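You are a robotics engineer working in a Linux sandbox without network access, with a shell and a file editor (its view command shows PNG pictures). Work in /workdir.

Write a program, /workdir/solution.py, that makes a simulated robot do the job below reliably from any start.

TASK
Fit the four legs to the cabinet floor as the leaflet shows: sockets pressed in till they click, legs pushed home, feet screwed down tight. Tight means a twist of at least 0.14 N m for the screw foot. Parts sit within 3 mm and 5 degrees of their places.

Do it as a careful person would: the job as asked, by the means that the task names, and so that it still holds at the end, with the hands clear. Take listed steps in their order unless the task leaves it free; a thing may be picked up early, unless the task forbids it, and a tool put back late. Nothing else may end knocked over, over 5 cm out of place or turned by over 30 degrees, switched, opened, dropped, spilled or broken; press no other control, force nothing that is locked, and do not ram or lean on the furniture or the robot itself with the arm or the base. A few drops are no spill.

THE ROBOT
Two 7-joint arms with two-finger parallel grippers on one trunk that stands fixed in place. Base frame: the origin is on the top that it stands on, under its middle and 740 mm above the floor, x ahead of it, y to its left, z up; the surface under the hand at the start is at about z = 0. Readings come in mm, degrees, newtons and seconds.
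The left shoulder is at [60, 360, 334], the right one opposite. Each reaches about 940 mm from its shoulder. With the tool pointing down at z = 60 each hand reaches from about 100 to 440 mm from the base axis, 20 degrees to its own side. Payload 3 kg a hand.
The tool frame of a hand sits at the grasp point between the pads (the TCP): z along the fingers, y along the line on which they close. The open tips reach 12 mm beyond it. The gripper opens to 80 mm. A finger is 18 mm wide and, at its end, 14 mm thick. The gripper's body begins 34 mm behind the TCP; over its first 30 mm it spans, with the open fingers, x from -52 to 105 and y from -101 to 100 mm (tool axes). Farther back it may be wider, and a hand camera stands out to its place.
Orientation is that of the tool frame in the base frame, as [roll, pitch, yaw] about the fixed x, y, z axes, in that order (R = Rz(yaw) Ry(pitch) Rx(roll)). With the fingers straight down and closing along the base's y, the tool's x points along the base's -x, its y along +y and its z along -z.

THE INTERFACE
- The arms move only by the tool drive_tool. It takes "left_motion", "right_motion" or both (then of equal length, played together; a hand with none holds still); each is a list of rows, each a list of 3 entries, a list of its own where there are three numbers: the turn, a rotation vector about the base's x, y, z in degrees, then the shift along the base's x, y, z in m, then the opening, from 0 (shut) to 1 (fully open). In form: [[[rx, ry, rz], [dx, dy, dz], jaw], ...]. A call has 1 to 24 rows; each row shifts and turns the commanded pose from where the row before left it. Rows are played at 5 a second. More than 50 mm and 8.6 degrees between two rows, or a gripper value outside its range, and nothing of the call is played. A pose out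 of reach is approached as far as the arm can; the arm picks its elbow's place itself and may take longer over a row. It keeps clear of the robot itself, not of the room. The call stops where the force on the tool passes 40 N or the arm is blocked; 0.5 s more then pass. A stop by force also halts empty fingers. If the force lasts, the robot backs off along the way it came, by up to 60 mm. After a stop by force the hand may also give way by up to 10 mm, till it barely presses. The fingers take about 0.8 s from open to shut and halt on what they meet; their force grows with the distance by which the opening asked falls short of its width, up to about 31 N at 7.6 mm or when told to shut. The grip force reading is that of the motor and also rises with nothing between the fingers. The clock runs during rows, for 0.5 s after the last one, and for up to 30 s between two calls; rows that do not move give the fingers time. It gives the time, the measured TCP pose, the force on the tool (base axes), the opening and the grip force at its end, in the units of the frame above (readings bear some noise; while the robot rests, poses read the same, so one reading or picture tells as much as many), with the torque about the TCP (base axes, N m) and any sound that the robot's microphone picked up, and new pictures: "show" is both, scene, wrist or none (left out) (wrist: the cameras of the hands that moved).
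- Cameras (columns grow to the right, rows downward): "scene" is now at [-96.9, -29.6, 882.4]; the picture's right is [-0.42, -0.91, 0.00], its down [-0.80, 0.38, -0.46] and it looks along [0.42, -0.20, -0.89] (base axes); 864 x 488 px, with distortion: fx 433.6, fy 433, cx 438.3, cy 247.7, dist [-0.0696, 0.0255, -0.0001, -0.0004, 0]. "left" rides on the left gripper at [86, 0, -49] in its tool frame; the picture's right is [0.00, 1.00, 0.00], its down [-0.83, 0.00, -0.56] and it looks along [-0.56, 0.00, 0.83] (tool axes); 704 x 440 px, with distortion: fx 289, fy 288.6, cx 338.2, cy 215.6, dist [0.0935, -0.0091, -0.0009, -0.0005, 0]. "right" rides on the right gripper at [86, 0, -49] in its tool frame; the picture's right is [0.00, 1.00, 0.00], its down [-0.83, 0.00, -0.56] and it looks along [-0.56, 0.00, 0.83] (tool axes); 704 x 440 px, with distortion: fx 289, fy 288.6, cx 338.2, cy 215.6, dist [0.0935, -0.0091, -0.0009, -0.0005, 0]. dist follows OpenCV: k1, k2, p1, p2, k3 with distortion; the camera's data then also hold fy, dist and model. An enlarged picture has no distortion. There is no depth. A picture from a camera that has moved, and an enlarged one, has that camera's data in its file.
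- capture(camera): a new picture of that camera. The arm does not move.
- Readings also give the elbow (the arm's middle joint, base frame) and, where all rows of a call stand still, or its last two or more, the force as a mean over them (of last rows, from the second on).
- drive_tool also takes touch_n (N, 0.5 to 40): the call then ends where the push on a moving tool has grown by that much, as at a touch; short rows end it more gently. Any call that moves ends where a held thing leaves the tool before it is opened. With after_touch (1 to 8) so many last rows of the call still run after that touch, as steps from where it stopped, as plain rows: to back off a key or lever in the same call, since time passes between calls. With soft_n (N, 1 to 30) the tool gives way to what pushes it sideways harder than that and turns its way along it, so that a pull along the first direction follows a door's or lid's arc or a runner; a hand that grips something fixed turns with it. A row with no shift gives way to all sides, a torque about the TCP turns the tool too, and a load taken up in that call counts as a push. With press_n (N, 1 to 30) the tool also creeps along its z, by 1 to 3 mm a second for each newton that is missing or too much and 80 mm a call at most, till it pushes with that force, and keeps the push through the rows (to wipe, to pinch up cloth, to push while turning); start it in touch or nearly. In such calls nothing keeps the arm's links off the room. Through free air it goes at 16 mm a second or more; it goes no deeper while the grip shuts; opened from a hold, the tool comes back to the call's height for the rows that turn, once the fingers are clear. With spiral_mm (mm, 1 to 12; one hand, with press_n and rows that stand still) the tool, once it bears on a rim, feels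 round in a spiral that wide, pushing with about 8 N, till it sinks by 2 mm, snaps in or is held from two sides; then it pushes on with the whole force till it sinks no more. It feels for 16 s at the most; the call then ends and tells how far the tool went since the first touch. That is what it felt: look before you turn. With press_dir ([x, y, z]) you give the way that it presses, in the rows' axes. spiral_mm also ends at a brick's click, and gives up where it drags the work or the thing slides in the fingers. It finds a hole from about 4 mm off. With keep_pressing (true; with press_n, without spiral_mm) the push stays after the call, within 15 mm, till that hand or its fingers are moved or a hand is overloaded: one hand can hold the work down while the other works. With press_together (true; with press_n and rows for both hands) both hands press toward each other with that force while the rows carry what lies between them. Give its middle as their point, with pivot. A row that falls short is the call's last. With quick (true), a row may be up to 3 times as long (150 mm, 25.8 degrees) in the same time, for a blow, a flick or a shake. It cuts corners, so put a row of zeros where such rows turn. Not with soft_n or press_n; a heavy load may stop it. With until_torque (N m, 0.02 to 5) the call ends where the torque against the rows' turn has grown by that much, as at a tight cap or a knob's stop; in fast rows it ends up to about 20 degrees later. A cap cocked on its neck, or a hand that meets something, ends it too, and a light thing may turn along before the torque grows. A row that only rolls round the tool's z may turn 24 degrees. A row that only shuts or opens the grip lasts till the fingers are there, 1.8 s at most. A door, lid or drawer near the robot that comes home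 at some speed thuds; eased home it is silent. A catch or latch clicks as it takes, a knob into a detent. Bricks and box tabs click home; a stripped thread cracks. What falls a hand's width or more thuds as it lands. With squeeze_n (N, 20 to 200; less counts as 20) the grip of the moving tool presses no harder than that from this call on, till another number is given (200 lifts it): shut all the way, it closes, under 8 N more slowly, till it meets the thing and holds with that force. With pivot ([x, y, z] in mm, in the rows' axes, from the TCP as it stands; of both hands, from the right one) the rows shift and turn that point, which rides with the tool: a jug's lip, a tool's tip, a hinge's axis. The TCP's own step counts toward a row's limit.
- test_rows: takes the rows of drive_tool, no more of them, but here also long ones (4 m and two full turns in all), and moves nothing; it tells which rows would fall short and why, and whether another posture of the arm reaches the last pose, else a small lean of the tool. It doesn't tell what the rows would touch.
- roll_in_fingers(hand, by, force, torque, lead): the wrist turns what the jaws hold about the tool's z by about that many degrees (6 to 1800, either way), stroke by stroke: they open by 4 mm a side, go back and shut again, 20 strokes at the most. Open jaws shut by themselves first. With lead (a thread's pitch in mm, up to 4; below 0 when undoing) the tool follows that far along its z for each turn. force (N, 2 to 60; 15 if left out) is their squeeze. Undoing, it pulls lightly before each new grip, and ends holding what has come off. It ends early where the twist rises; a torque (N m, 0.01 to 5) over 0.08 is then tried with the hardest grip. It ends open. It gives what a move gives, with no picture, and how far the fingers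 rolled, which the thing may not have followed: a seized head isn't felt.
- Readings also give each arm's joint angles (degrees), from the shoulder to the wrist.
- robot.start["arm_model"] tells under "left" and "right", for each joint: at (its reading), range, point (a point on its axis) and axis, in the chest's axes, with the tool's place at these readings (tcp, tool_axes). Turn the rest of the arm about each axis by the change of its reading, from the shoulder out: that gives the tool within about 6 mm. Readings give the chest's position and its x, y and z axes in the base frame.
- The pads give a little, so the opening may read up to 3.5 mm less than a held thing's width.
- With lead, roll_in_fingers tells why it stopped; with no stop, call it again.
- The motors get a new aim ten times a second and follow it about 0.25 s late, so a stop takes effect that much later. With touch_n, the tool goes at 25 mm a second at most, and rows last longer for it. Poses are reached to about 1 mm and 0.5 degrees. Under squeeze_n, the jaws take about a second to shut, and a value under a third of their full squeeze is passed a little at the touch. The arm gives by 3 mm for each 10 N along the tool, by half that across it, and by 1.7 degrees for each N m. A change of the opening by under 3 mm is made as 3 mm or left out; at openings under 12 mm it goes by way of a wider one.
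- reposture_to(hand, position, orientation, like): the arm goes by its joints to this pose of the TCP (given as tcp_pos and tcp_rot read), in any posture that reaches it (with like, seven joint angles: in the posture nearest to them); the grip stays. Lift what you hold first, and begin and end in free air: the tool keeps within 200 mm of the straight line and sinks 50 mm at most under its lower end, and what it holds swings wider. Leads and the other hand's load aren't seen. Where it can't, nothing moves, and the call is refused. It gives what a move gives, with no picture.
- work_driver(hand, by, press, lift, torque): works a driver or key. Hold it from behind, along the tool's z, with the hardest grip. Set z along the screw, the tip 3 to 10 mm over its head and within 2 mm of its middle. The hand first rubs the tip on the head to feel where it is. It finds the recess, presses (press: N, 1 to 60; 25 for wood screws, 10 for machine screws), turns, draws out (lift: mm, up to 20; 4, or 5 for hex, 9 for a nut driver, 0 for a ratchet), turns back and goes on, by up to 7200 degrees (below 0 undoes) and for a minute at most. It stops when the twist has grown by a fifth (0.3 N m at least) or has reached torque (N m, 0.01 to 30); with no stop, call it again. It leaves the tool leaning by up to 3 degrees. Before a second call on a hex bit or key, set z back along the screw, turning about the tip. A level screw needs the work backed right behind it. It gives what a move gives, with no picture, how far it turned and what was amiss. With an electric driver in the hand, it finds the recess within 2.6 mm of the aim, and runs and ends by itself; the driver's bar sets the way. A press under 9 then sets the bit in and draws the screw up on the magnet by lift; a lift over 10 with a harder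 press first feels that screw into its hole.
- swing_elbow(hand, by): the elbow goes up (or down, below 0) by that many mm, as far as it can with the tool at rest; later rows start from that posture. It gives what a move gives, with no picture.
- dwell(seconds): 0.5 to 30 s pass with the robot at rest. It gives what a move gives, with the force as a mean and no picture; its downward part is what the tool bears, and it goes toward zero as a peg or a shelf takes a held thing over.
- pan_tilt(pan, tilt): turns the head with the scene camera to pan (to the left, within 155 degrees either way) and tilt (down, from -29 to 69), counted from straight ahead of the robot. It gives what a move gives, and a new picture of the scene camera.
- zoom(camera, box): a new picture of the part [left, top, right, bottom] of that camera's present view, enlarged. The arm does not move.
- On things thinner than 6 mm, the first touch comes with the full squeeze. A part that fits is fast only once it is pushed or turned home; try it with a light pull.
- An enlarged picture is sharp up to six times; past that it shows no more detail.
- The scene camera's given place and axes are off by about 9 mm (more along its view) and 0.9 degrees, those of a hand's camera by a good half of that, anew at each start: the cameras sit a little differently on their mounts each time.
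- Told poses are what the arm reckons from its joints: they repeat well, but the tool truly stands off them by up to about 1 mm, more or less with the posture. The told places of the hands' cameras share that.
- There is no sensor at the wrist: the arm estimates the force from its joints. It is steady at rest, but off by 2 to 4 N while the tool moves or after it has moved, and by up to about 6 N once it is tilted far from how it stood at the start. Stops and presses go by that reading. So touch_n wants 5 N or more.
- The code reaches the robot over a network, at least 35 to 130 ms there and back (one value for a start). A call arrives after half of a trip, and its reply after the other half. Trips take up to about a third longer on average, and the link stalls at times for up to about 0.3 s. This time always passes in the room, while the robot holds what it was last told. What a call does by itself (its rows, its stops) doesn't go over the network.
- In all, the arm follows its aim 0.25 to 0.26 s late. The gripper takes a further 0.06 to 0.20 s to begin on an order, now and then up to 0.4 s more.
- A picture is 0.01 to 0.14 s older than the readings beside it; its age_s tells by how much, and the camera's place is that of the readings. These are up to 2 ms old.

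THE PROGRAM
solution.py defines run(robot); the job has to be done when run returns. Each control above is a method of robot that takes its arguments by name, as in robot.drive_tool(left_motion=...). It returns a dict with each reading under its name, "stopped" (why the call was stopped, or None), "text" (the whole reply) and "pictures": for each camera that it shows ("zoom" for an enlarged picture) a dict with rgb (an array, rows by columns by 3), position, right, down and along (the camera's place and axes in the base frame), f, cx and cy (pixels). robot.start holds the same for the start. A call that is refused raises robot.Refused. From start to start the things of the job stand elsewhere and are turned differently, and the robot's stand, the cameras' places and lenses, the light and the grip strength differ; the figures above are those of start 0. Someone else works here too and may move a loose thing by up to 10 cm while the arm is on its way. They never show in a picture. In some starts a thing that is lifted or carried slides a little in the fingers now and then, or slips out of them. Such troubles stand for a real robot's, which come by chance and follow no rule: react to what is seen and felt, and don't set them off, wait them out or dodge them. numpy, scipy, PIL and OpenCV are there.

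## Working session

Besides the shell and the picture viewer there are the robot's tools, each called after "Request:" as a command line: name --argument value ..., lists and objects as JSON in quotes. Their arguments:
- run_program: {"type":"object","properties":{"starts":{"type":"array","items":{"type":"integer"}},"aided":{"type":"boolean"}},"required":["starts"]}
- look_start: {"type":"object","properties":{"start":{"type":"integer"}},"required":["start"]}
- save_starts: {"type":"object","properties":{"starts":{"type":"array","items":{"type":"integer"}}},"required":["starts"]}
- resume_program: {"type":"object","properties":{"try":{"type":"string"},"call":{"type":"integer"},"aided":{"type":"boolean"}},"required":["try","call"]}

Start 0 reads:
t: 0.0
left_tcp_pos: [478.9, -80.7, 255.3]
left_tcp_rot: [-180.0, 0.0, -179.9]
left_force: [0.0, 0.0, 0.0]
left_torque: [0.0, 0.0, 0.0]
left_width: 79.9
left_finger_force: 0.1
left_joint angles: [43.2, 14.7, 3.5, 110.9, -1.1, 54.4, 47.2]
left_elbow: [173.1, 246.9, 619.0]
right_tcp_pos: [370.5, -490.5, 262.3]
right_tcp_rot: [179.9, 0.0, -179.9]
right_force: [0.0, 0.0, 0.0]
right_torque: [0.0, 0.0, 0.0]
right_width: 79.9
right_finger_force: 0.1
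right_joint angles: [-27.4, -33.1, 4.8, 161.5, 3.4, 51.6, -25.5]
right_elbow: [-29.0, -305.9, 643.9]
chest position: [0.0, 0.2, 334.1]
chest axes: [[1.0, 0.0004, 0.0], [-0.0004, 1.0, 0.0], [0.0, 0.0, 1.0]]
head pan, tilt: [-25.1, 62.5]
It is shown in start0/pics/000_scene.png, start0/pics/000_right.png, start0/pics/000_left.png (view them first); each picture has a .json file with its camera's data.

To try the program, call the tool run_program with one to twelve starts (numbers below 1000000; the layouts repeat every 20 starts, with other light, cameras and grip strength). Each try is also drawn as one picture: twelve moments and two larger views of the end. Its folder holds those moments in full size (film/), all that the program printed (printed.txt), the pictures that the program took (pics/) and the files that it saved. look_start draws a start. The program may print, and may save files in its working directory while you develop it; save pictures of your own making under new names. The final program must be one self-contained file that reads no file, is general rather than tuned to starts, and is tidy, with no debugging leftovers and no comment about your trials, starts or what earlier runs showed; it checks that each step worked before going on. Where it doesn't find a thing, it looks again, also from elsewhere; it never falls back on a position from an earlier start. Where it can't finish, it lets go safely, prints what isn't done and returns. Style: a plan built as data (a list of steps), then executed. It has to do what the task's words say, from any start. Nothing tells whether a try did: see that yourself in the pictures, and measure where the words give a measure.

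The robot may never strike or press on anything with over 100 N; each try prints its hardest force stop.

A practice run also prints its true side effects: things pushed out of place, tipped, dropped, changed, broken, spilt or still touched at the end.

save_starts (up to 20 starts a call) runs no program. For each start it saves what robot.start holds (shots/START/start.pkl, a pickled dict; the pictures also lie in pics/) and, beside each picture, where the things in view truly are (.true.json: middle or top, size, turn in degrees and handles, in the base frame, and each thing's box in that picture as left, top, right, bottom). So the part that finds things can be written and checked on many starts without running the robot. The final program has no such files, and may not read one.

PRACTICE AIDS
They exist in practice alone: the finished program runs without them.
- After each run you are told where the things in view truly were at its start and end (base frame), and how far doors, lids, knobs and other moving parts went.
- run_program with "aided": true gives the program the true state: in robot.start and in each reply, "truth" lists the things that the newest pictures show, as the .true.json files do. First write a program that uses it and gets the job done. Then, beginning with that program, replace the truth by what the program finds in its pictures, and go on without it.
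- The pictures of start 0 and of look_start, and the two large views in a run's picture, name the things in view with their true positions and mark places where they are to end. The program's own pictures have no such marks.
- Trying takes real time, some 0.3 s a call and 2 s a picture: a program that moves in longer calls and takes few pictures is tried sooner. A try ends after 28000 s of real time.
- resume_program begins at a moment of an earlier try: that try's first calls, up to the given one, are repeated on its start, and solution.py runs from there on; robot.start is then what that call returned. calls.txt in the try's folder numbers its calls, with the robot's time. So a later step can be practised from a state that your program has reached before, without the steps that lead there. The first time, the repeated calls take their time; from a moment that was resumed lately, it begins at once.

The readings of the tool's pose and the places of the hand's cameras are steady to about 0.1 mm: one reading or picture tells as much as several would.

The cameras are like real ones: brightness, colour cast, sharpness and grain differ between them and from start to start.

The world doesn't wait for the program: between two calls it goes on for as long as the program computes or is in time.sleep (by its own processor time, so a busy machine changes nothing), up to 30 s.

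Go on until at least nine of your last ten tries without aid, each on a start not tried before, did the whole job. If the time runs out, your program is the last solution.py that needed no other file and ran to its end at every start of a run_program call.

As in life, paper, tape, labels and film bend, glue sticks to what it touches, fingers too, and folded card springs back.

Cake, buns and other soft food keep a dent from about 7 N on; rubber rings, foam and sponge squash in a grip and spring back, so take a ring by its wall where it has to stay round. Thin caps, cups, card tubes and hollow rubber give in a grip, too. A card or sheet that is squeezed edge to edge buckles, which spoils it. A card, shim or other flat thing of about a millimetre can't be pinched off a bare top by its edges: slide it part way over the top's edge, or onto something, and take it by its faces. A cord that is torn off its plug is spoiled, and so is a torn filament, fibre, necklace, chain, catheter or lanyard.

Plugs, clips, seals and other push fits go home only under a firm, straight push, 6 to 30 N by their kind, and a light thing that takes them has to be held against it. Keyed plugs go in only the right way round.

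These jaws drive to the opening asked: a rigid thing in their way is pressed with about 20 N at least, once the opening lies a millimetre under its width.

```bash
cd /workdir; ls -laR . | head -100; cat start0/pics/*.json
```

```text
.:
total 16
drwxr-xr-x  4 agent agent 4096 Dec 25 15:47 .
drwxr-xr-x 22 root  root  4096 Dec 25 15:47 ..
drwxr-xr-x  2 agent agent 4096 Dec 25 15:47 pics
drwxr-xr-x  3 agent agent 4096 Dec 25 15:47 start0

./pics:
total 8
drwxr-xr-x 2 agent agent 4096 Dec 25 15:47 .
drwxr-xr-x 4 agent agent 4096 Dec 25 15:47 ..

./start0:
total 12
drwxr-xr-x 3 agent agent 4096 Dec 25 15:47 .
drwxr-xr-x 4 agent agent 4096 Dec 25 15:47 ..
drwxr-xr-x 2 agent agent 4096 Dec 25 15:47 pics

./start0/pics:
total 1424
drwxr-xr-x 2 agent agent   4096 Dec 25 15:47 .
drwxr-xr-x 3 agent agent   4096 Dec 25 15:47 ..
-rw-r--r-- 1 agent agent    272 Jan  1  1970 000_left.json
-rw-r--r-- 1 agent agent 383120 Jan  1  1970 000_left.png
-rw-r--r-- 1 agent agent    273 Jan  1  1970 000_right.json
-rw-r--r-- 1 agent agent 472771 Jan  1  1970 000_right.png
-rw-r--r-- 1 agent agent    276 Jan  1  1970 000_scene.json
-rw-r--r-- 1 agent agent 577315 Jan  1  1970 000_scene.png
{"position": [392.7, -81.5, 304.5], "right": [-0.0025, 1.0, -0.0004], "down": [0.8262, 0.0023, 0.5633], "along": [0.5632, 0.001, -0.8262], "f": 289.0, "cx": 338.2, "cy": 215.6, "fy": 288.6, "dist": [0.0935, -0.0091, -0.0009, -0.0005, 0], "model": "radial", "age_s": 0.026}{"position": [284.3, -491.1, 311.3], "right": [-0.0014, 1.0, 0.0007], "down": [0.8267, 0.0008, 0.5626], "along": [0.5626, 0.0014, -0.8267], "f": 289.0, "cx": 338.2, "cy": 215.6, "fy": 288.6, "dist": [0.0935, -0.0091, -0.0009, -0.0005, 0], "model": "radial", "age_s": 0.017}{"position": [-96.9, -29.6, 882.4], "right": [-0.4243, -0.9055, 0.0], "down":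 [-0.8034, 0.3764, -0.4614], "along": [0.4178, -0.1958, -0.8872], "f": 433.6, "cx": 438.3, "cy": 247.7, "fy": 433.0, "dist": [-0.0696, 0.0255, -0.0001, -0.0004, 0], "model": "radial", "age_s": 0.027}
```

View /workdir/start0/pics/000_scene.png

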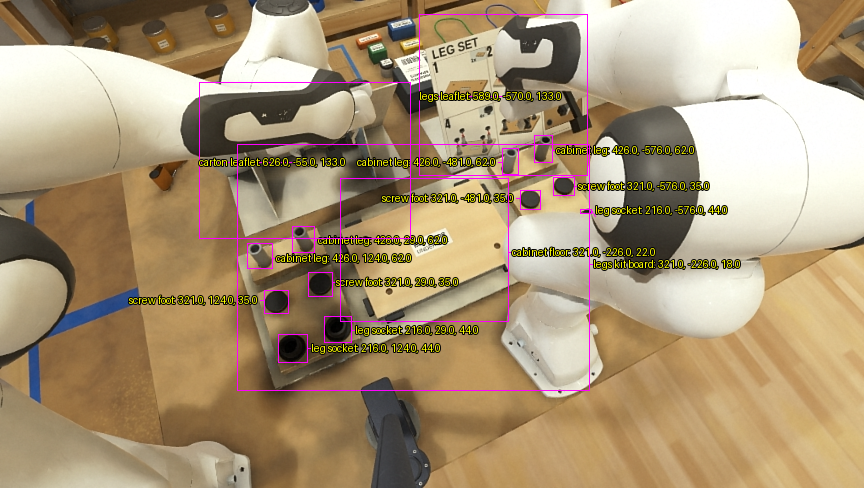

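View /workdir/start0/pics/000_right.png

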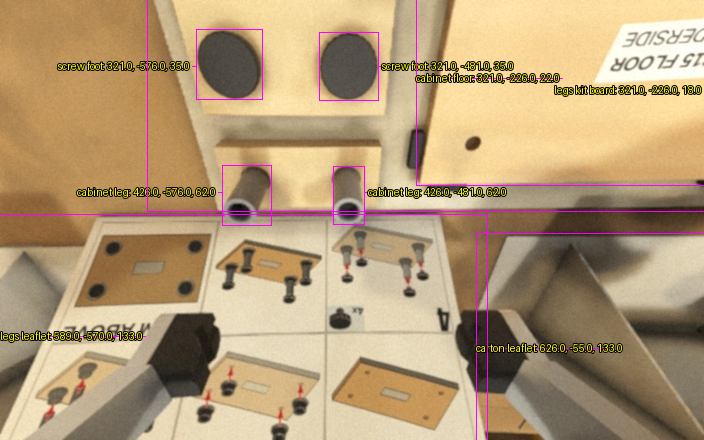

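View /workdir/start0/pics/000_left.png

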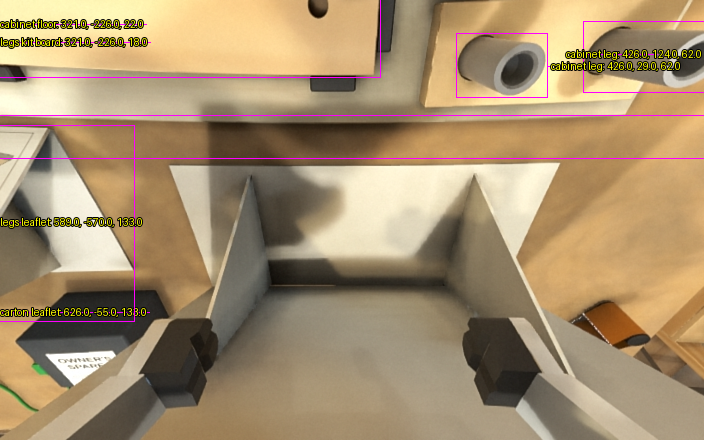

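Request:
save_starts --starts '[0,1,2,3,4,5,6,7,8,9,10,11,12,13,14,15,16,17,18,19]'

```text
shots/0: start.pkl, pics/000_scene.true.json, pics/000_right.true.json, pics/000_left.true.json
shots/1: start.pkl, pics/000_scene.true.json, pics/000_right.true.json, pics/000_left.true.json
shots/2: start.pkl, pics/000_scene.true.json, pics/000_right.true.json, pics/000_left.true.json
shots/3: start.pkl, pics/000_scene.true.json, pics/000_right.true.json, pics/000_left.true.json
shots/4: start.pkl, pics/000_scene.true.json, pics/000_right.true.json, pics/000_left.true.json
shots/5: start.pkl, pics/000_scene.true.json, pics/000_right.true.json, pics/000_left.true.json
shots/6: start.pkl, pics/000_scene.true.json, pics/000_right.true.json, pics/000_left.true.json
shots/7: start.pkl, pics/000_scene.true.json, pics/000_right.true.json, pics/000_left.true.json
shots/8: start.pkl, pics/000_scene.true.json, pics/000_right.true.json, pics/000_left.true.json
shots/9: start.pkl, pics/000_scene.true.json, pics/000_right.true.json, pics/000_left.true.json
shots/10: start.pkl, pics/000_scene.true.json, pics/000_right.true.json, pics/000_left.true.json
shots/11: start.pkl, pics/000_scene.true.json, pics/000_right.true.json, pics/000_left.true.json
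shots/12: start.pkl, pics/000_scene.true.json, pics/000_right.true.json, pics/000_left.true.json
shots/13: start.pkl, pics/000_scene.true.json, pics/000_right.true.json, pics/000_left.true.json
shots/14: start.pkl, pics/000_scene.true.json, pics/000_right.true.json, pics/000_left.true.json
shots/15: start.pkl, pics/000_scene.true.json, pics/000_right.true.json, pics/000_left.true.json
shots/16: start.pkl, pics/000_scene.true.json, pics/000_right.true.json, pics/000_left.true.json
shots/17: start.pkl, pics/000_scene.true.json, pics/000_right.true.json, pics/000_left.true.json
shots/18: start.pkl, pics/000_scene.true.json, pics/000_right.true.json, pics/000_left.true.json
shots/19: start.pkl, pics/000_scene.true.json, pics/000_right.true.json, pics/000_left.true.json
```

Request:
look_start --start 1

```text
t: 0.0
left_tcp_pos: [484.7, -2.8, 259.6]
left_tcp_rot: [179.9, 0.1, 179.8]
left_force: [0.0, 0.0, 0.0]
left_torque: [0.0, 0.0, 0.0]
left_width: 80.0
left_finger_force: 0.2
left_joint angles: [36.0, 6.5, 4.7, 121.6, -0.9, 51.9, 40.9]
left_elbow: [151.2, 286.1, 639.1]
right_tcp_pos: [385.2, -574.0, 265.4]
right_tcp_rot: [-180.0, 0.0, -179.9]
right_force: [0.0, 0.0, 0.0]
right_torque: [0.0, 0.0, 0.0]
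right_width: 80.0
right_finger_force: 0.1
right_joint angles: [-35.1, -22.6, 1.7, 152.8, 0.9, 49.8, -34.2]
right_elbow: [24.2, -332.0, 657.0]
chest position: [0.1, 0.0, 333.9]
chest axes: [[1.0, 0.0004, 0.0], [-0.0004, 1.0, 0.0], [0.0, 0.0, 1.0]]
head pan, tilt: [-19.6, 60.5]
pictures: runs/002_start1/pics/000_scene.png, runs/002_start1/pics/000_right.png, runs/002_start1/pics/000_left.png
```

```bash
cd /workdir; ls shots/0 shots/0/pics; cat shots/0/pics/000_scene.true.json; echo; python3 -c "
import pickle
d=pickle.load(open('shots/0/start.pkl','rb'))
for k,v in d.items():
    if k=='pictures':
        for c,p in v.items(): print(c,{a:(b.shape if hasattr(b,'shape') else b) for a,b in p.items()})
    else: print(k,':',v)
"; nproc; free -g; python3 -c "import cv2,scipy,numpy,sys;print(cv2.__version__,scipy.__version__,numpy.__version__,sys.version)"; pip list 2>/dev/null
```

```text
shots/0:
pics
start.pkl

shots/0/pics:
000_left.json
000_left.png
000_left.true.json
000_right.json
000_right.png
000_right.true.json
000_scene.json
000_scene.png
000_scene.true.json
{"time_s": 0.0, "things": [{"name": "cabinet leg", "centre": [426.0, 124.0, 62.0], "size": [28.0, 28.0, 75.0], "yaw": -90.0, "tilt": 0, "foot_top_z": [24.0, 99.0], "box": [247, 243, 272, 268]}, {"name": "cabinet leg", "centre": [426.0, 29.0, 62.0], "size": [28.0, 28.0, 75.0], "yaw": -90.0, "tilt": 0, "foot_top_z": [24.0, 99.0], "box": [292, 226, 314, 252]}, {"name": "cabinet leg", "centre": [426.0, -481.0, 62.0], "size": [28.0, 28.0, 75.0], "yaw": -90.0, "tilt": 0, "foot_top_z": [24.0, 99.0], "box": [502, 148, 518, 174]}, {"name": "cabinet leg", "centre": [426.0, -576.0, 62.0], "size": [28.0, 28.0, 75.0], "yaw": -90.0, "tilt": 0, "foot_top_z": [24.0, 99.0], "box": [534, 135, 552, 162]}, {"name": "leg socket", "centre":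 [216.0, 124.0, 44.0], "size": [53.0, 53.0, 37.0], "yaw": -90.0, "tilt": 0, "foot_top_z": [25.0, 62.0], "box": [278, 334, 307, 362]}, {"name": "screw foot", "centre": [321.0, 124.0, 35.0], "size": [45.0, 45.0, 32.0], "yaw": -90.0, "tilt": 0, "foot_top_z": [19.0, 51.0], "box": [264, 290, 288, 313]}, {"name": "leg socket", "centre": [216.0, 29.0, 44.0], "size": [53.0, 53.0, 37.0], "yaw": -90.0, "tilt": 0, "foot_top_z": [25.0, 62.0], "box": [324, 316, 351, 342]}, {"name": "screw foot", "centre": [321.0, 29.0, 35.0], "size": [45.0, 45.0, 32.0], "yaw": -90.0, "tilt": 0, "foot_top_z": [19.0, 51.0], "box": [308, 272, 332, 296]}, {"name": "screw foot", "centre": [321.0, -481.0, 35.0], "size": [45.0, 45.0, 32.0], "yaw": -90.0, "tilt": 0, "foot_top_z": [19.0, 51.0], "box": [520, 190, 540, 209]}, {"name": "leg socket", "centre": [216.0, -576.0, 44.0], "size": [53.0, 53.0, 37.0], "yaw": -90.0, "tilt": 0, "foot_top_z": [25.0, 62.0], "box": [580, 209, 591, 213]}, {"name": "screw foot", "centre": [321.0, -576.0, 35.0], "size": [45.0, 45.0, 32.0], "yaw": -90.0, "tilt": 0, "foot_top_z": [19.0, 51.0], "box": [553, 177, 574, 195]}, {"name": "carton leaflet", "centre": [626.0, -55.0, 133.0], "size": [420.0, 193.0, 265.0], "yaw": 90.0, "tilt": 0, "foot_top_z": [0.0, 265.0], "box": [199, 82, 410, 238]}, {"name": "legs leaflet", "centre": [589.0, -570.0, 133.0], "size": [420.0, 193.0, 265.0], "yaw": -90.0, "tilt": 0, "foot_top_z": [0.0, 265.0], "box": [419, 14, 587, 175]}, {"name": "cabinet floor", "centre": [321.0, -226.0, 22.0], "size": [350.0, 230.0, 19.0], "yaw": -90.0, "tilt": 0, "foot_top_z": [12.0, 31.0], "box": [340, 178, 508, 321]}, {"name": "legs kit board", "centre": [321.0, -226.0, 18.0], "size": [820.0, 320.0, 36.0], "yaw": -90.0, "tilt": 0, "foot_top_z": [0.0, 36.0], "box": [237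, 144, 589, 390]}]}
stopped : None
text : t: 0.0
left_tcp_pos: [478.9, -80.7, 255.3]
left_tcp_rot: [-180.0, 0.0, -179.9]
left_force: [0.0, 0.0, 0.0]
left_torque: [0.0, 0.0, 0.0]
left_width: 79.9
left_finger_force: 0.1
left_joint angles: [43.2, 14.7, 3.5, 110.9, -1.1, 54.4, 47.2]
left_elbow: [173.1, 246.9, 619.0]
right_tcp_pos: [370.5, -490.5, 262.3]
right_tcp_rot: [179.9, 0.0, -179.9]
right_force: [0.0, 0.0, 0.0]
right_torque: [0.0, 0.0, 0.0]
right_width: 79.9
right_finger_force: 0.1
right_joint angles: [-27.4, -33.1, 4.8, 161.5, 3.4, 51.6, -25.5]
right_elbow: [-29.0, -305.9, 643.9]
chest position: [0.0, 0.2, 334.1]
chest axes: [[1.0, 0.0004, 0.0], [-0.0004, 1.0, 0.0], [0.0, 0.0, 1.0]]
head pan, tilt: [-25.1, 62.5]
t : 0.0
left_tcp_pos : [478.9, -80.7, 255.3]
left_tcp_rot : [-180.0, 0.0, -179.9]
left_force : [0.0, 0.0, 0.0]
left_torque : [0.0, 0.0, 0.0]
left_width : 79.9
left_finger_force : 0.1
left_joint angles : [43.2, 14.7, 3.5, 110.9, -1.1, 54.4, 47.2]
left_elbow : [173.1, 246.9, 619.0]
right_tcp_pos : [370.5, -490.5, 262.3]
right_tcp_rot : [179.9, 0.0, -179.9]
right_force : [0.0, 0.0, 0.0]
right_torque : [0.0, 0.0, 0.0]
right_width : 79.9
right_finger_force : 0.1
right_joint angles : [-27.4, -33.1, 4.8, 161.5, 3.4, 51.6, -25.5]
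right_elbow : [-29.0, -305.9, 643.9]
chest position : [0.0, 0.2, 334.1]
chest axes : [[1.0, 0.0004, 0.0], [-0.0004, 1.0, 0.0], [0.0, 0.0, 1.0]]
head pan, tilt : [-25.1, 62.5]
scene {'position': (3,), 'right': (3,), 'down': (3,), 'along': (3,), 'f': 433.6, 'cx': 438.3, 'cy': 247.7, 'fy': 433.0, 'dist': (5,), 'model': 'radial', 'age_s': 0.027, 'rgb': (488, 864, 3)}
right {'position': (3,), 'right': (3,), 'down': (3,), 'along': (3,), 'f': 289.0, 'cx': 338.2, 'cy': 215.6, 'fy': 288.6, 'dist': (5,), 'model': 'radial', 'age_s': 0.017, 'rgb': (440, 704, 3)}
left {'position': (3,), 'right': (3,), 'down': (3,), 'along': (3,), 'f': 289.0, 'cx': 338.2, 'cy': 215.6, 'fy': 288.6, 'dist': (5,), 'model': 'radial', 'age_s': 0.026, 'rgb': (440, 704, 3)}
arm_model : {'left': {'at': [43.19, 14.71, 3.47, 110.9, -1.06, 54.41, 47.25], 'range': [[-164.0, 164.0], [-99.0, 99.0], [-164.0, 164.0], [6.0, 174.0], [-164.0, 164.0], [-33.0, 179.0], [-209.0, 119.0]], 'point': [[60.0, 360.0, 0.0], [60.0, 360.0, 0.0], [118.5, 305.1, 305.7], [173.2, 246.9, 284.8], [419.2, -16.3, 128.4], [419.2, -16.3, 128.4], [479.0, -80.9, 21.4]], 'axis': [[0.0, 0.0, -1.0], [0.6844, 0.7291, 0.0], [-0.1852, 0.1738, -0.9672], [0.7259, 0.6877, -0.0154], [-0.5528, 0.5965, 0.5819], [0.7333, 0.6799, -0.0004], [0.0002, 0.0003, 1.0]], 'slides': [False, False, False, False, False, False, False], 'tcp': [479.0, -80.9, -78.6], 'tool_axes': [[-1.0, -0.0015, 0.0002], [-0.0015, 1.0, -0.0003], [-0.0002, -0.0003, -1.0]]}, 'right': {'at': [-27.36, -33.07, 4.76, 161.48, 3.37, 51.62, -25.49], 'range': [[-164.0, 164.0], [-99.0, 99.0], [-164.0, 164.0], [6.0, 174.0], [-164.0, 164.0], [-33.0, 179.0], [-209.0, 119.0]], 'point': [[60.0, -360.0, 0.0], [60.0, -360.0, 0.0], [-93.2, -280.8, 264.8], [-28.8, -306.3, 309.7], [291.1, -453.1, 135.4], [291.1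, -453.1, 135.4], [370.4, -490.8, 28.3]], 'axis': [[0.0, 0.0, 1.0], [0.4595, 0.8882, 0.0], [-0.4847, 0.2508, 0.838], [0.3961, 0.9171, -0.0453], [0.7073, -0.3362, -0.6219], [0.4299, 0.9029, 0.0007], [-0.0008, 0.0012, -1.0]], 'slides': [False, False, False, False, False, False, False], 'tcp': [370.4, -490.7, -71.7], 'tool_axes': [[-1.0, -0.0006, 0.0008], [-0.0006, 1.0, 0.0012], [-0.0008, 0.0012, -1.0]]}}
2
               total        used        free      shared  buff/cache   available
Mem:               3           0           3           0           0           3
Swap:              0           0           0
4.12.0 1.16.1 2.3.5 3.13.15 (main, Aug  5 2026, 12:25:43) [GCC 15.3.0]
```

View /workdir/runs/002_start1/pics/000_scene.png

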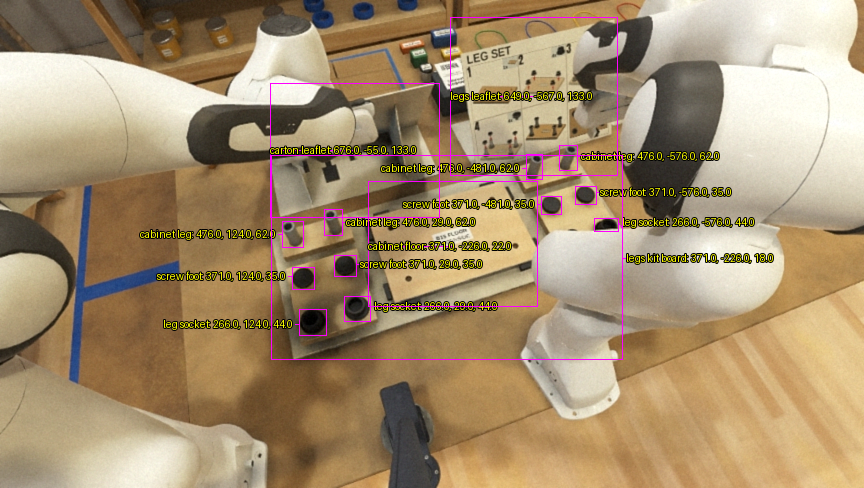

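```bash
cd /workdir; python3 -c "
import json,pickle,glob
for s in range(20):
    th={}
    for c in ['scene','left','right']:
        for t in json.load(open(f'shots/{s}/pics/000_{c}.true.json'))['things']:
            th[(t['name'],tuple(t['centre']))]=t
    d=pickle.load(open(f'shots/{s}/start.pkl','rb'))
    print('==',s,d['left_tcp_pos'],d['right_tcp_pos'],d['pictures']['scene']['position'], d['text'].split('\n')[-1], d['text'].split('\n')[-3])
    names=sorted(set(k[0] for k in th))
    for n in names:
        print('   ',n,[(k[1],t['yaw']) for k,t in th.items() if k[0]==n], [t['size'] for k,t in th.items() if k[0]==n][0])
"
```

```text
== 0 [478.9, -80.7, 255.3] [370.5, -490.5, 262.3] [-96.9 -29.6 882.4] head pan, tilt: [-25.1, 62.5] chest position: [0.0, 0.2, 334.1]
    cabinet floor [((321.0, -226.0, 22.0), -90.0)] [350.0, 230.0, 19.0]
    cabinet leg [((426.0, 124.0, 62.0), -90.0), ((426.0, 29.0, 62.0), -90.0), ((426.0, -481.0, 62.0), -90.0), ((426.0, -576.0, 62.0), -90.0)] [28.0, 28.0, 75.0]
    carton leaflet [((626.0, -55.0, 133.0), 90.0)] [420.0, 193.0, 265.0]
    leg socket [((216.0, 124.0, 44.0), -90.0), ((216.0, 29.0, 44.0), -90.0), ((216.0, -576.0, 44.0), -90.0)] [53.0, 53.0, 37.0]
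    legs kit board [((321.0, -226.0, 18.0), -90.0)] [820.0, 320.0, 36.0]
    legs leaflet [((589.0, -570.0, 133.0), -90.0)] [420.0, 193.0, 265.0]
    screw foot [((321.0, 124.0, 35.0), -90.0), ((321.0, 29.0, 35.0), -90.0), ((321.0, -481.0, 35.0), -90.0), ((321.0, -576.0, 35.0), -90.0)] [45.0, 45.0, 32.0]
== 1 [484.7, -2.8, 259.6] [385.2, -574.0, 265.4] [-91.8 -24.2 884.9] head pan, tilt: [-19.6, 60.5] chest position: [0.1, 0.0, 333.9]
    cabinet floor [((371.0, -226.0, 22.0), -90.0)] [350.0, 230.0, 19.0]
    cabinet leg [((476.0, 124.0, 62.0), -90.0), ((476.0, 29.0, 62.0), -90.0), ((476.0, -481.0, 62.0), -90.0), ((476.0, -576.0, 62.0), -90.0)] [28.0, 28.0, 75.0]
    carton leaflet [((676.0, -55.0, 133.0), 90.0)] [420.0, 193.0, 265.0]
    leg socket [((266.0, 124.0, 44.0), -90.0), ((266.0, 29.0, 44.0), -90.0), ((266.0, -481.0, 44.0), -90.0), ((266.0, -576.0, 44.0), -90.0)] [53.0, 53.0, 37.0]
    legs kit board [((371.0, -226.0, 18.0), -90.0)] [820.0, 320.0, 36.0]
    legs leaflet [((649.0, -567.0, 133.0), -88.0)] [420.0, 193.0, 265.0]
    screw foot [((371.0, 124.0, 35.0), -90.0), ((371.0, 29.0, 35.0), -90.0), ((371.0, -481.0, 35.0), -90.0), ((371.0, -576.0, 35.0), -90.0)] [45.0, 45.0, 32.0]
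== 2 [555.1, -70.9, 313.1] [369.7, -423.5, 337.8] [-93.6 -19.7 881.9] head pan, tilt: [-16.5, 62.8] chest position: [-0.1, -0.1, 333.9]
    cabinet floor [((321.0, -226.0, 22.0), -90.0)] [350.0, 230.0, 19.0]
    cabinet leg [((426.0, 124.0, 62.0), -90.0), ((426.0, 29.0, 62.0), -90.0), ((426.0, -481.0, 62.0), -90.0), ((426.0, -576.0, 62.0), -90.0)] [28.0, 28.0, 75.0]
    carton leaflet [((626.0, -55.0, 133.0), 90.0)] [420.0, 193.0, 265.0]
    leg socket [((216.0, 124.0, 44.0), -90.0), ((216.0, 29.0, 44.0), -90.0), ((216.0, -576.0, 44.0), -90.0)] [53.0, 53.0, 37.0]
    legs kit board [((321.0, -226.0, 18.0), -90.0)] [820.0, 320.0, 36.0]
    legs leaflet [((597.0, -532.0, 133.0), -91.0)] [420.0, 193.0, 265.0]Traceback (most recent call last):
  File "<string>", line 12, in <module>
    print('   ',n,[(k[1],t['yaw']) for k,t in th.items() if k[0]==n], [t['size'] for k,t in th.items() if k[0]==n][0])
                         ~^^^^^^^
KeyError: 'yaw'
```

```bash
cd /workdir; python3 -c "
from PIL import Image
for part in range(2):
    W=Image.new('RGB',(648*3,366*4))
    for i in range(10):
        s=part*10+i
        im=Image.open(f'shots/{s}/pics/000_scene.png').resize((648,366))
        W.paste(im,((i%3)*648,(i//3)*366))
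    W.save(f'pics/all{part}.png')
"
```

```text
(no output)
```

```bash
cd /workdir; python3 -c "
import json,pickle,glob
for s in range(20):
    th={}
    for c in ['scene','left','right']:
        for t in json.load(open(f'shots/{s}/pics/000_{c}.true.json'))['things']:
            if 'centre' not in t: print(t); continue
            th[(t['name'],tuple(t['centre']))]=t
    d=pickle.load(open(f'shots/{s}/start.pkl','rb'))
    print('==',s,d['left_tcp_pos'],d['right_tcp_pos'], d['text'].split('\n')[-1])
    names=sorted(set(k[0] for k in th))
    for n in names:
        if n in('legs kit board',):continue
        print('   ',n,[tuple(int(x) for x in k[1])+(t.get('yaw'),) for k,t in th.items() if k[0]==n][:1 if n in ('cabinet leg','screw foot','leg socket') else 9], [t.get('size') for k,t in th.items() if k[0]==n][0])
"
```

```text
== 0 [478.9, -80.7, 255.3] [370.5, -490.5, 262.3] head pan, tilt: [-25.1, 62.5]
    cabinet floor [(321, -226, 22, -90.0)] [350.0, 230.0, 19.0]
    cabinet leg [(426, 124, 62, -90.0)] [28.0, 28.0, 75.0]
    carton leaflet [(626, -55, 133, 90.0)] [420.0, 193.0, 265.0]
    leg socket [(216, 124, 44, -90.0)] [53.0, 53.0, 37.0]
    legs leaflet [(589, -570, 133, -90.0)] [420.0, 193.0, 265.0]
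    screw foot [(321, 124, 35, -90.0)] [45.0, 45.0, 32.0]
== 1 [484.7, -2.8, 259.6] [385.2, -574.0, 265.4] head pan, tilt: [-19.6, 60.5]
    cabinet floor [(371, -226, 22, -90.0)] [350.0, 230.0, 19.0]
    cabinet leg [(476, 124, 62, -90.0)] [28.0, 28.0, 75.0]
    carton leaflet [(676, -55, 133, 90.0)] [420.0, 193.0, 265.0]
    leg socket [(266, 124, 44, -90.0)] [53.0, 53.0, 37.0]
    legs leaflet [(649, -567, 133, -88.0)] [420.0, 193.0, 265.0]
    screw foot [(371, 124, 35, -90.0)] [45.0, 45.0, 32.0]
== 2 [555.1, -70.9, 313.1] [369.7, -423.5, 337.8] head pan, tilt: [-16.5, 62.8]
    cabinet floor [(321, -226, 22, -90.0)] [350.0, 230.0, 19.0]
    cabinet leg [(426, 124, 62, -90.0)] [28.0, 28.0, 75.0]
    carton leaflet [(626, -55, 133, 90.0)] [420.0, 193.0, 265.0]
    leg socket [(216, 124, 44, -90.0)] [53.0, 53.0, 37.0]
    legs leaflet [(597, -532, 133, -91.0)] [420.0, 193.0, 265.0]
    parts carton back top flap [(836, 30, 12, None)] None
    screw foot [(321, 124, 35, -90.0)] [45.0, 45.0, 32.0]
== 3 [556.3, -63.2, 274.4] [380.1, -555.0, 267.3] head pan, tilt: [-21.8, 63.0]
    cabinet floor [(321, -226, 22, -90.0)] [350.0, 230.0, 19.0]
    cabinet leg [(426, 124, 62, -90.0)] [28.0, 28.0, 75.0]
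    carton leaflet [(626, -55, 133, 90.0)] [420.0, 193.0, 265.0]
    leg socket [(216, 124, 44, -90.0)] [53.0, 53.0, 37.0]
    legs leaflet [(604, -526, 133, -90.0)] [420.0, 193.0, 265.0]
    parts carton back top flap [(836, 30, 12, None)] None
    parts carton left top flap [(840, -175, 9, None)] None
    screw foot [(321, 124, 35, -90.0)] [45.0, 45.0, 32.0]
== 4 [549.4, -108.3, 269.6] [441.7, -505.7, 353.6] head pan, tilt: [-17.3, 59.8]
    cabinet floor [(371, -226, 22, -90.0)] [350.0, 230.0, 19.0]
    cabinet leg [(476, 124, 62, -90.0)] [28.0, 28.0, 75.0]
    carton leaflet [(676, -55, 133, 90.0)] [420.0, 193.0, 265.0]
    leg socket [(266, 124, 44, -90.0)] [53.0, 53.0, 37.0]
    legs leaflet [(657, -557, 133, -88.0)] [420.0, 193.0, 265.0]
    screw foot [(371, 124, 35, -90.0)] [45.0, 45.0, 32.0]
== 5 [537.9, -35.9, 289.0] [417.2, -552.1, 293.3] head pan, tilt: [-18.0, 62.7]
    cabinet floor [(321, -226, 22, -90.0)] [350.0, 230.0, 19.0]
    cabinet leg [(426, 124, 62, -90.0)] [28.0, 28.0, 75.0]
    carton leaflet [(626, -55, 133, 90.0)] [420.0, 193.0, 265.0]
    leg socket [(216, 124, 44, -90.0)] [53.0, 53.0, 37.0]
    legs leaflet [(613, -551, 133, -90.0)] [420.0, 193.0, 265.0]
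    parts carton back top flap [(836, 30, 12, None)] None
    parts carton front top flap [(836, -140, 2, None)] None
    screw foot [(321, 124, 35, -90.0)] [45.0, 45.0, 32.0]
== 6 [556.1, -65.9, 296.9] [461.1, -488.8, 301.6] head pan, tilt: [-22.7, 60.3]
    cabinet floor [(371, -226, 22, -90.0)] [350.0, 230.0, 19.0]
    cabinet leg [(476, 124, 62, -90.0)] [28.0, 28.0, 75.0]
    carton leaflet [(676, -55, 133, 90.0)] [420.0, 193.0, 265.0]
    leg socket [(266, 124, 44, -90.0)] [53.0, 53.0, 37.0]
    legs leaflet [(649, -568, 133, -87.0)] [420.0, 193.0, 265.0]
    screw foot [(371, 124, 35, -90.0)] [45.0, 45.0, 32.0]
== 7 [625.2, -14.9, 260.2] [446.2, -501.9, 326.6] head pan, tilt: [-14.9, 63.4]
    cabinet leg [(426, 124, 62, -90.0)] [28.0, 28.0, 75.0]
    carton leaflet [(626, -55, 133, 90.0)] [420.0, 193.0, 265.0]
    leg socket [(216, 124, 44, -90.0)] [53.0, 53.0, 37.0]
    legs leaflet [(594, -523, 133, -90.0)] [420.0, 193.0, 265.0]
    parts carton back top flap [(836, 30, 12, None)] None
    parts carton back wall [(930, 30, 12, None)] None
    parts carton front top flap [(836, -140, 2, None)] None
    parts carton left top flap [(840, -175, 9, None)] None
    screw foot [(321, 124, 35, -90.0)] [45.0, 45.0, 32.0]
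== 8 [588.8, -34.5, 302.0] [438.6, -498.2, 362.3] head pan, tilt: [-22.4, 62.4]
    cabinet leg [(426, 124, 62, -90.0)] [28.0, 28.0, 75.0]
    carton leaflet [(626, -55, 133, 90.0)] [420.0, 193.0, 265.0]
    leg socket [(216, 124, 44, -90.0)] [53.0, 53.0, 37.0]
    legs leaflet [(598, -571, 133, -91.0)] [420.0, 193.0, 265.0]
    parts carton back top flap [(836, 30, 12, None)] None
    parts carton front top flap [(836, -140, 2, None)] None
    parts carton left top flap [(840, -175, 9, None)] None
    parts carton right top flap [(840, 65, 5, None)] None
    screw foot [(321, 124, 35, -90.0)] [45.0, 45.0, 32.0]
== 9 [551.4, -97.9, 340.6] [388.1, -448.4, 349.8] head pan, tilt: [-26.3, 62.7]
    cabinet floor [(321, -226, 22, -90.0)] [350.0, 230.0, 19.0]
    cabinet leg [(426, 124, 62, -90.0)] [28.0, 28.0, 75.0]
    carton leaflet [(626, -55, 133, 90.0)] [420.0, 193.0, 265.0]
    leg socket [(216, 124, 44, -90.0)] [53.0, 53.0, 37.0]
    legs leaflet [(596, -549, 133, -88.0)] [420.0, 193.0, 265.0]
    parts carton front top flap [(836, -140, 2, None)] None
    screw foot [(321, 124, 35, -90.0)] [45.0, 45.0, 32.0]
== 10 [621.6, -24.5, 267.5] [357.8, -469.7, 276.8] head pan, tilt: [-22.6, 60.6]
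    cabinet leg [(426, 124, 62, -90.0)] [28.0, 28.0, 75.0]
    carton leaflet [(626, -55, 133, 90.0)] [420.0, 193.0, 265.0]
    leg socket [(216, 124, 44, -90.0)] [53.0, 53.0, 37.0]
    legs leaflet [(613, -529, 133, -90.0)] [420.0, 193.0, 265.0]
    parts carton back top flap [(836, 30, 12, None)] None
    parts carton right top flap [(840, 65, 5, None)] None
    screw foot [(321, 124, 35, -90.0)] [45.0, 45.0, 32.0]
== 11 [552.5, -88.7, 321.4] [322.3, -469.3, 345.5] head pan, tilt: [-27.8, 63.1]
    cabinet floor [(321, -226, 22, -90.0)] [350.0, 230.0, 19.0]
    cabinet leg [(426, 124, 62, -90.0)] [28.0, 28.0, 75.0]
    carton leaflet [(626, -55, 133, 90.0)] [420.0, 193.0, 265.0]
    leg socket [(216, 124, 44, -90.0)] [53.0, 53.0, 37.0]
    legs leaflet [(594, -502, 133, -88.0)] [420.0, 193.0, 265.0]
    screw foot [(321, 124, 35, -90.0)] [45.0, 45.0, 32.0]
== 12 [552.3, -53.1, 334.3] [436.3, -465.1, 363.0] head pan, tilt: [-14.7, 63.4]
    cabinet floor [(321, -226, 22, -90.0)] [350.0, 230.0, 19.0]
    cabinet leg [(426, 124, 62, -90.0)] [28.0, 28.0, 75.0]
    carton leaflet [(626, -55, 133, 90.0)] [420.0, 193.0, 265.0]
    leg socket [(216, 124, 44, -90.0)] [53.0, 53.0, 37.0]
    legs leaflet [(601, -513, 133, -91.0)] [420.0, 193.0, 265.0]
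    parts carton back top flap [(836, 30, 12, None)] None
    screw foot [(321, 124, 35, -90.0)] [45.0, 45.0, 32.0]
== 13 [576.2, -102.9, 290.4] [329.9, -471.5, 302.1] head pan, tilt: [-25.9, 62.0]
    cabinet floor [(321, -226, 22, -90.0)] [350.0, 230.0, 19.0]
    cabinet leg [(426, 124, 62, -90.0)] [28.0, 28.0, 75.0]
    carton leaflet [(626, -55, 133, 90.0)] [420.0, 193.0, 265.0]
    leg socket [(216, 124, 44, -90.0)] [53.0, 53.0, 37.0]
    legs leaflet [(599, -561, 133, -88.0)] [420.0, 193.0, 265.0]
    screw foot [(321, 124, 35, -90.0)] [45.0, 45.0, 32.0]
== 14 [560.6, -26.4, 341.6] [410.5, -527.9, 256.4] head pan, tilt: [-19.7, 62.9]
    cabinet floor [(321, -226, 22, -90.0)] [350.0, 230.0, 19.0]
    cabinet leg [(426, 124, 62, -90.0)] [28.0, 28.0, 75.0]
    carton leaflet [(626, -55, 133, 90.0)] [420.0, 193.0, 265.0]
    label feeder [(784, -405, 38, 90.0)] [120.0, 118.0, 75.0]
    leg socket [(216, 124, 44, -90.0)] [53.0, 53.0, 37.0]
    legs leaflet [(591, -568, 133, -90.0)] [420.0, 193.0, 265.0]
    parts carton back top flap [(836, 30, 12, None)] None
    screw foot [(321, 124, 35, -90.0)] [45.0, 45.0, 32.0]
== 15 [553.6, -82.0, 346.2] [332.0, -488.8, 353.9] head pan, tilt: [-29.8, 60.8]
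    cabinet floor [(371, -226, 22, -90.0)] [350.0, 230.0, 19.0]
    cabinet leg [(476, 124, 62, -90.0)] [28.0, 28.0, 75.0]
    carton leaflet [(676, -55, 133, 90.0)] [420.0, 193.0, 265.0]
    leg socket [(266, 124, 44, -90.0)] [53.0, 53.0, 37.0]
    legs leaflet [(657, -551, 133, -90.0)] [420.0, 193.0, 265.0]
    screw foot [(371, 124, 35, -90.0)] [45.0, 45.0, 32.0]
== 16 [556.3, -61.5, 315.3] [448.5, -499.5, 329.1] head pan, tilt: [-21.7, 62.0]
    cabinet floor [(321, -226, 22, -90.0)] [350.0, 230.0, 19.0]
    cabinet leg [(426, 124, 62, -90.0)] [28.0, 28.0, 75.0]
    carton leaflet [(626, -55, 133, 90.0)] [420.0, 193.0, 265.0]
    leg socket [(216, 124, 44, -90.0)] [53.0, 53.0, 37.0]
    legs leaflet [(601, -562, 133, -87.0)] [420.0, 193.0, 265.0]
    parts carton back top flap [(836, 30, 12, None)] None
    parts carton front top flap [(836, -140, 2, None)] None
    screw foot [(321, 124, 35, -90.0)] [45.0, 45.0, 32.0]
== 17 [529.3, -87.9, 359.8] [428.9, -461.9, 363.1] head pan, tilt: [-32.4, 63.7]
    cabinet floor [(321, -226, 22, -90.0)] [350.0, 230.0, 19.0]
    cabinet leg [(426, 124, 62, -90.0)] [28.0, 28.0, 75.0]
    carton leaflet [(626, -55, 133, 90.0)] [420.0, 193.0, 265.0]
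    leg socket [(216, 124, 44, -90.0)] [53.0, 53.0, 37.0]
    legs leaflet [(585, -570, 133, -90.0)] [420.0, 193.0, 265.0]
    screw foot [(321, 124, 35, -90.0)] [45.0, 45.0, 32.0]
== 18 [608.2, -84.0, 283.3] [411.1, -535.1, 362.4] head pan, tilt: [-25.4, 62.5]
    cabinet leg [(426, 124, 62, -90.0)] [28.0, 28.0, 75.0]
    carton leaflet [(626, -55, 133, 90.0)] [420.0, 193.0, 265.0]
    leg socket [(216, 124, 44, -90.0)] [53.0, 53.0, 37.0]
    legs leaflet [(585, -570, 133, -90.0)] [420.0, 193.0, 265.0]
    parts carton back top flap [(836, 30, 12, None)] None
    parts carton front top flap [(836, -140, 2, None)] None
    parts carton left top flap [(840, -175, 9, None)] None
    parts carton right top flap [(840, 65, 5, None)] None
    screw foot [(321, 124, 35, -90.0)] [45.0, 45.0, 32.0]
== 19 [575.4, -85.8, 312.8] [393.1, -481.4, 349.8] head pan, tilt: [-27.4, 63.0]
    cabinet floor [(321, -226, 22, -90.0)] [350.0, 230.0, 19.0]
    cabinet leg [(426, 124, 62, -90.0)] [28.0, 28.0, 75.0]
    carton leaflet [(626, -55, 133, 90.0)] [420.0, 193.0, 265.0]
    leg socket [(216, 124, 44, -90.0)] [53.0, 53.0, 37.0]
    legs leaflet [(585, -570, 133, -90.0)] [420.0, 193.0, 265.0]
    parts carton front top flap [(836, -140, 2, None)] None
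    parts carton left top flap [(840, -175, 9, None)] None
    screw foot [(321, 124, 35, -90.0)] [45.0, 45.0, 32.0]
```

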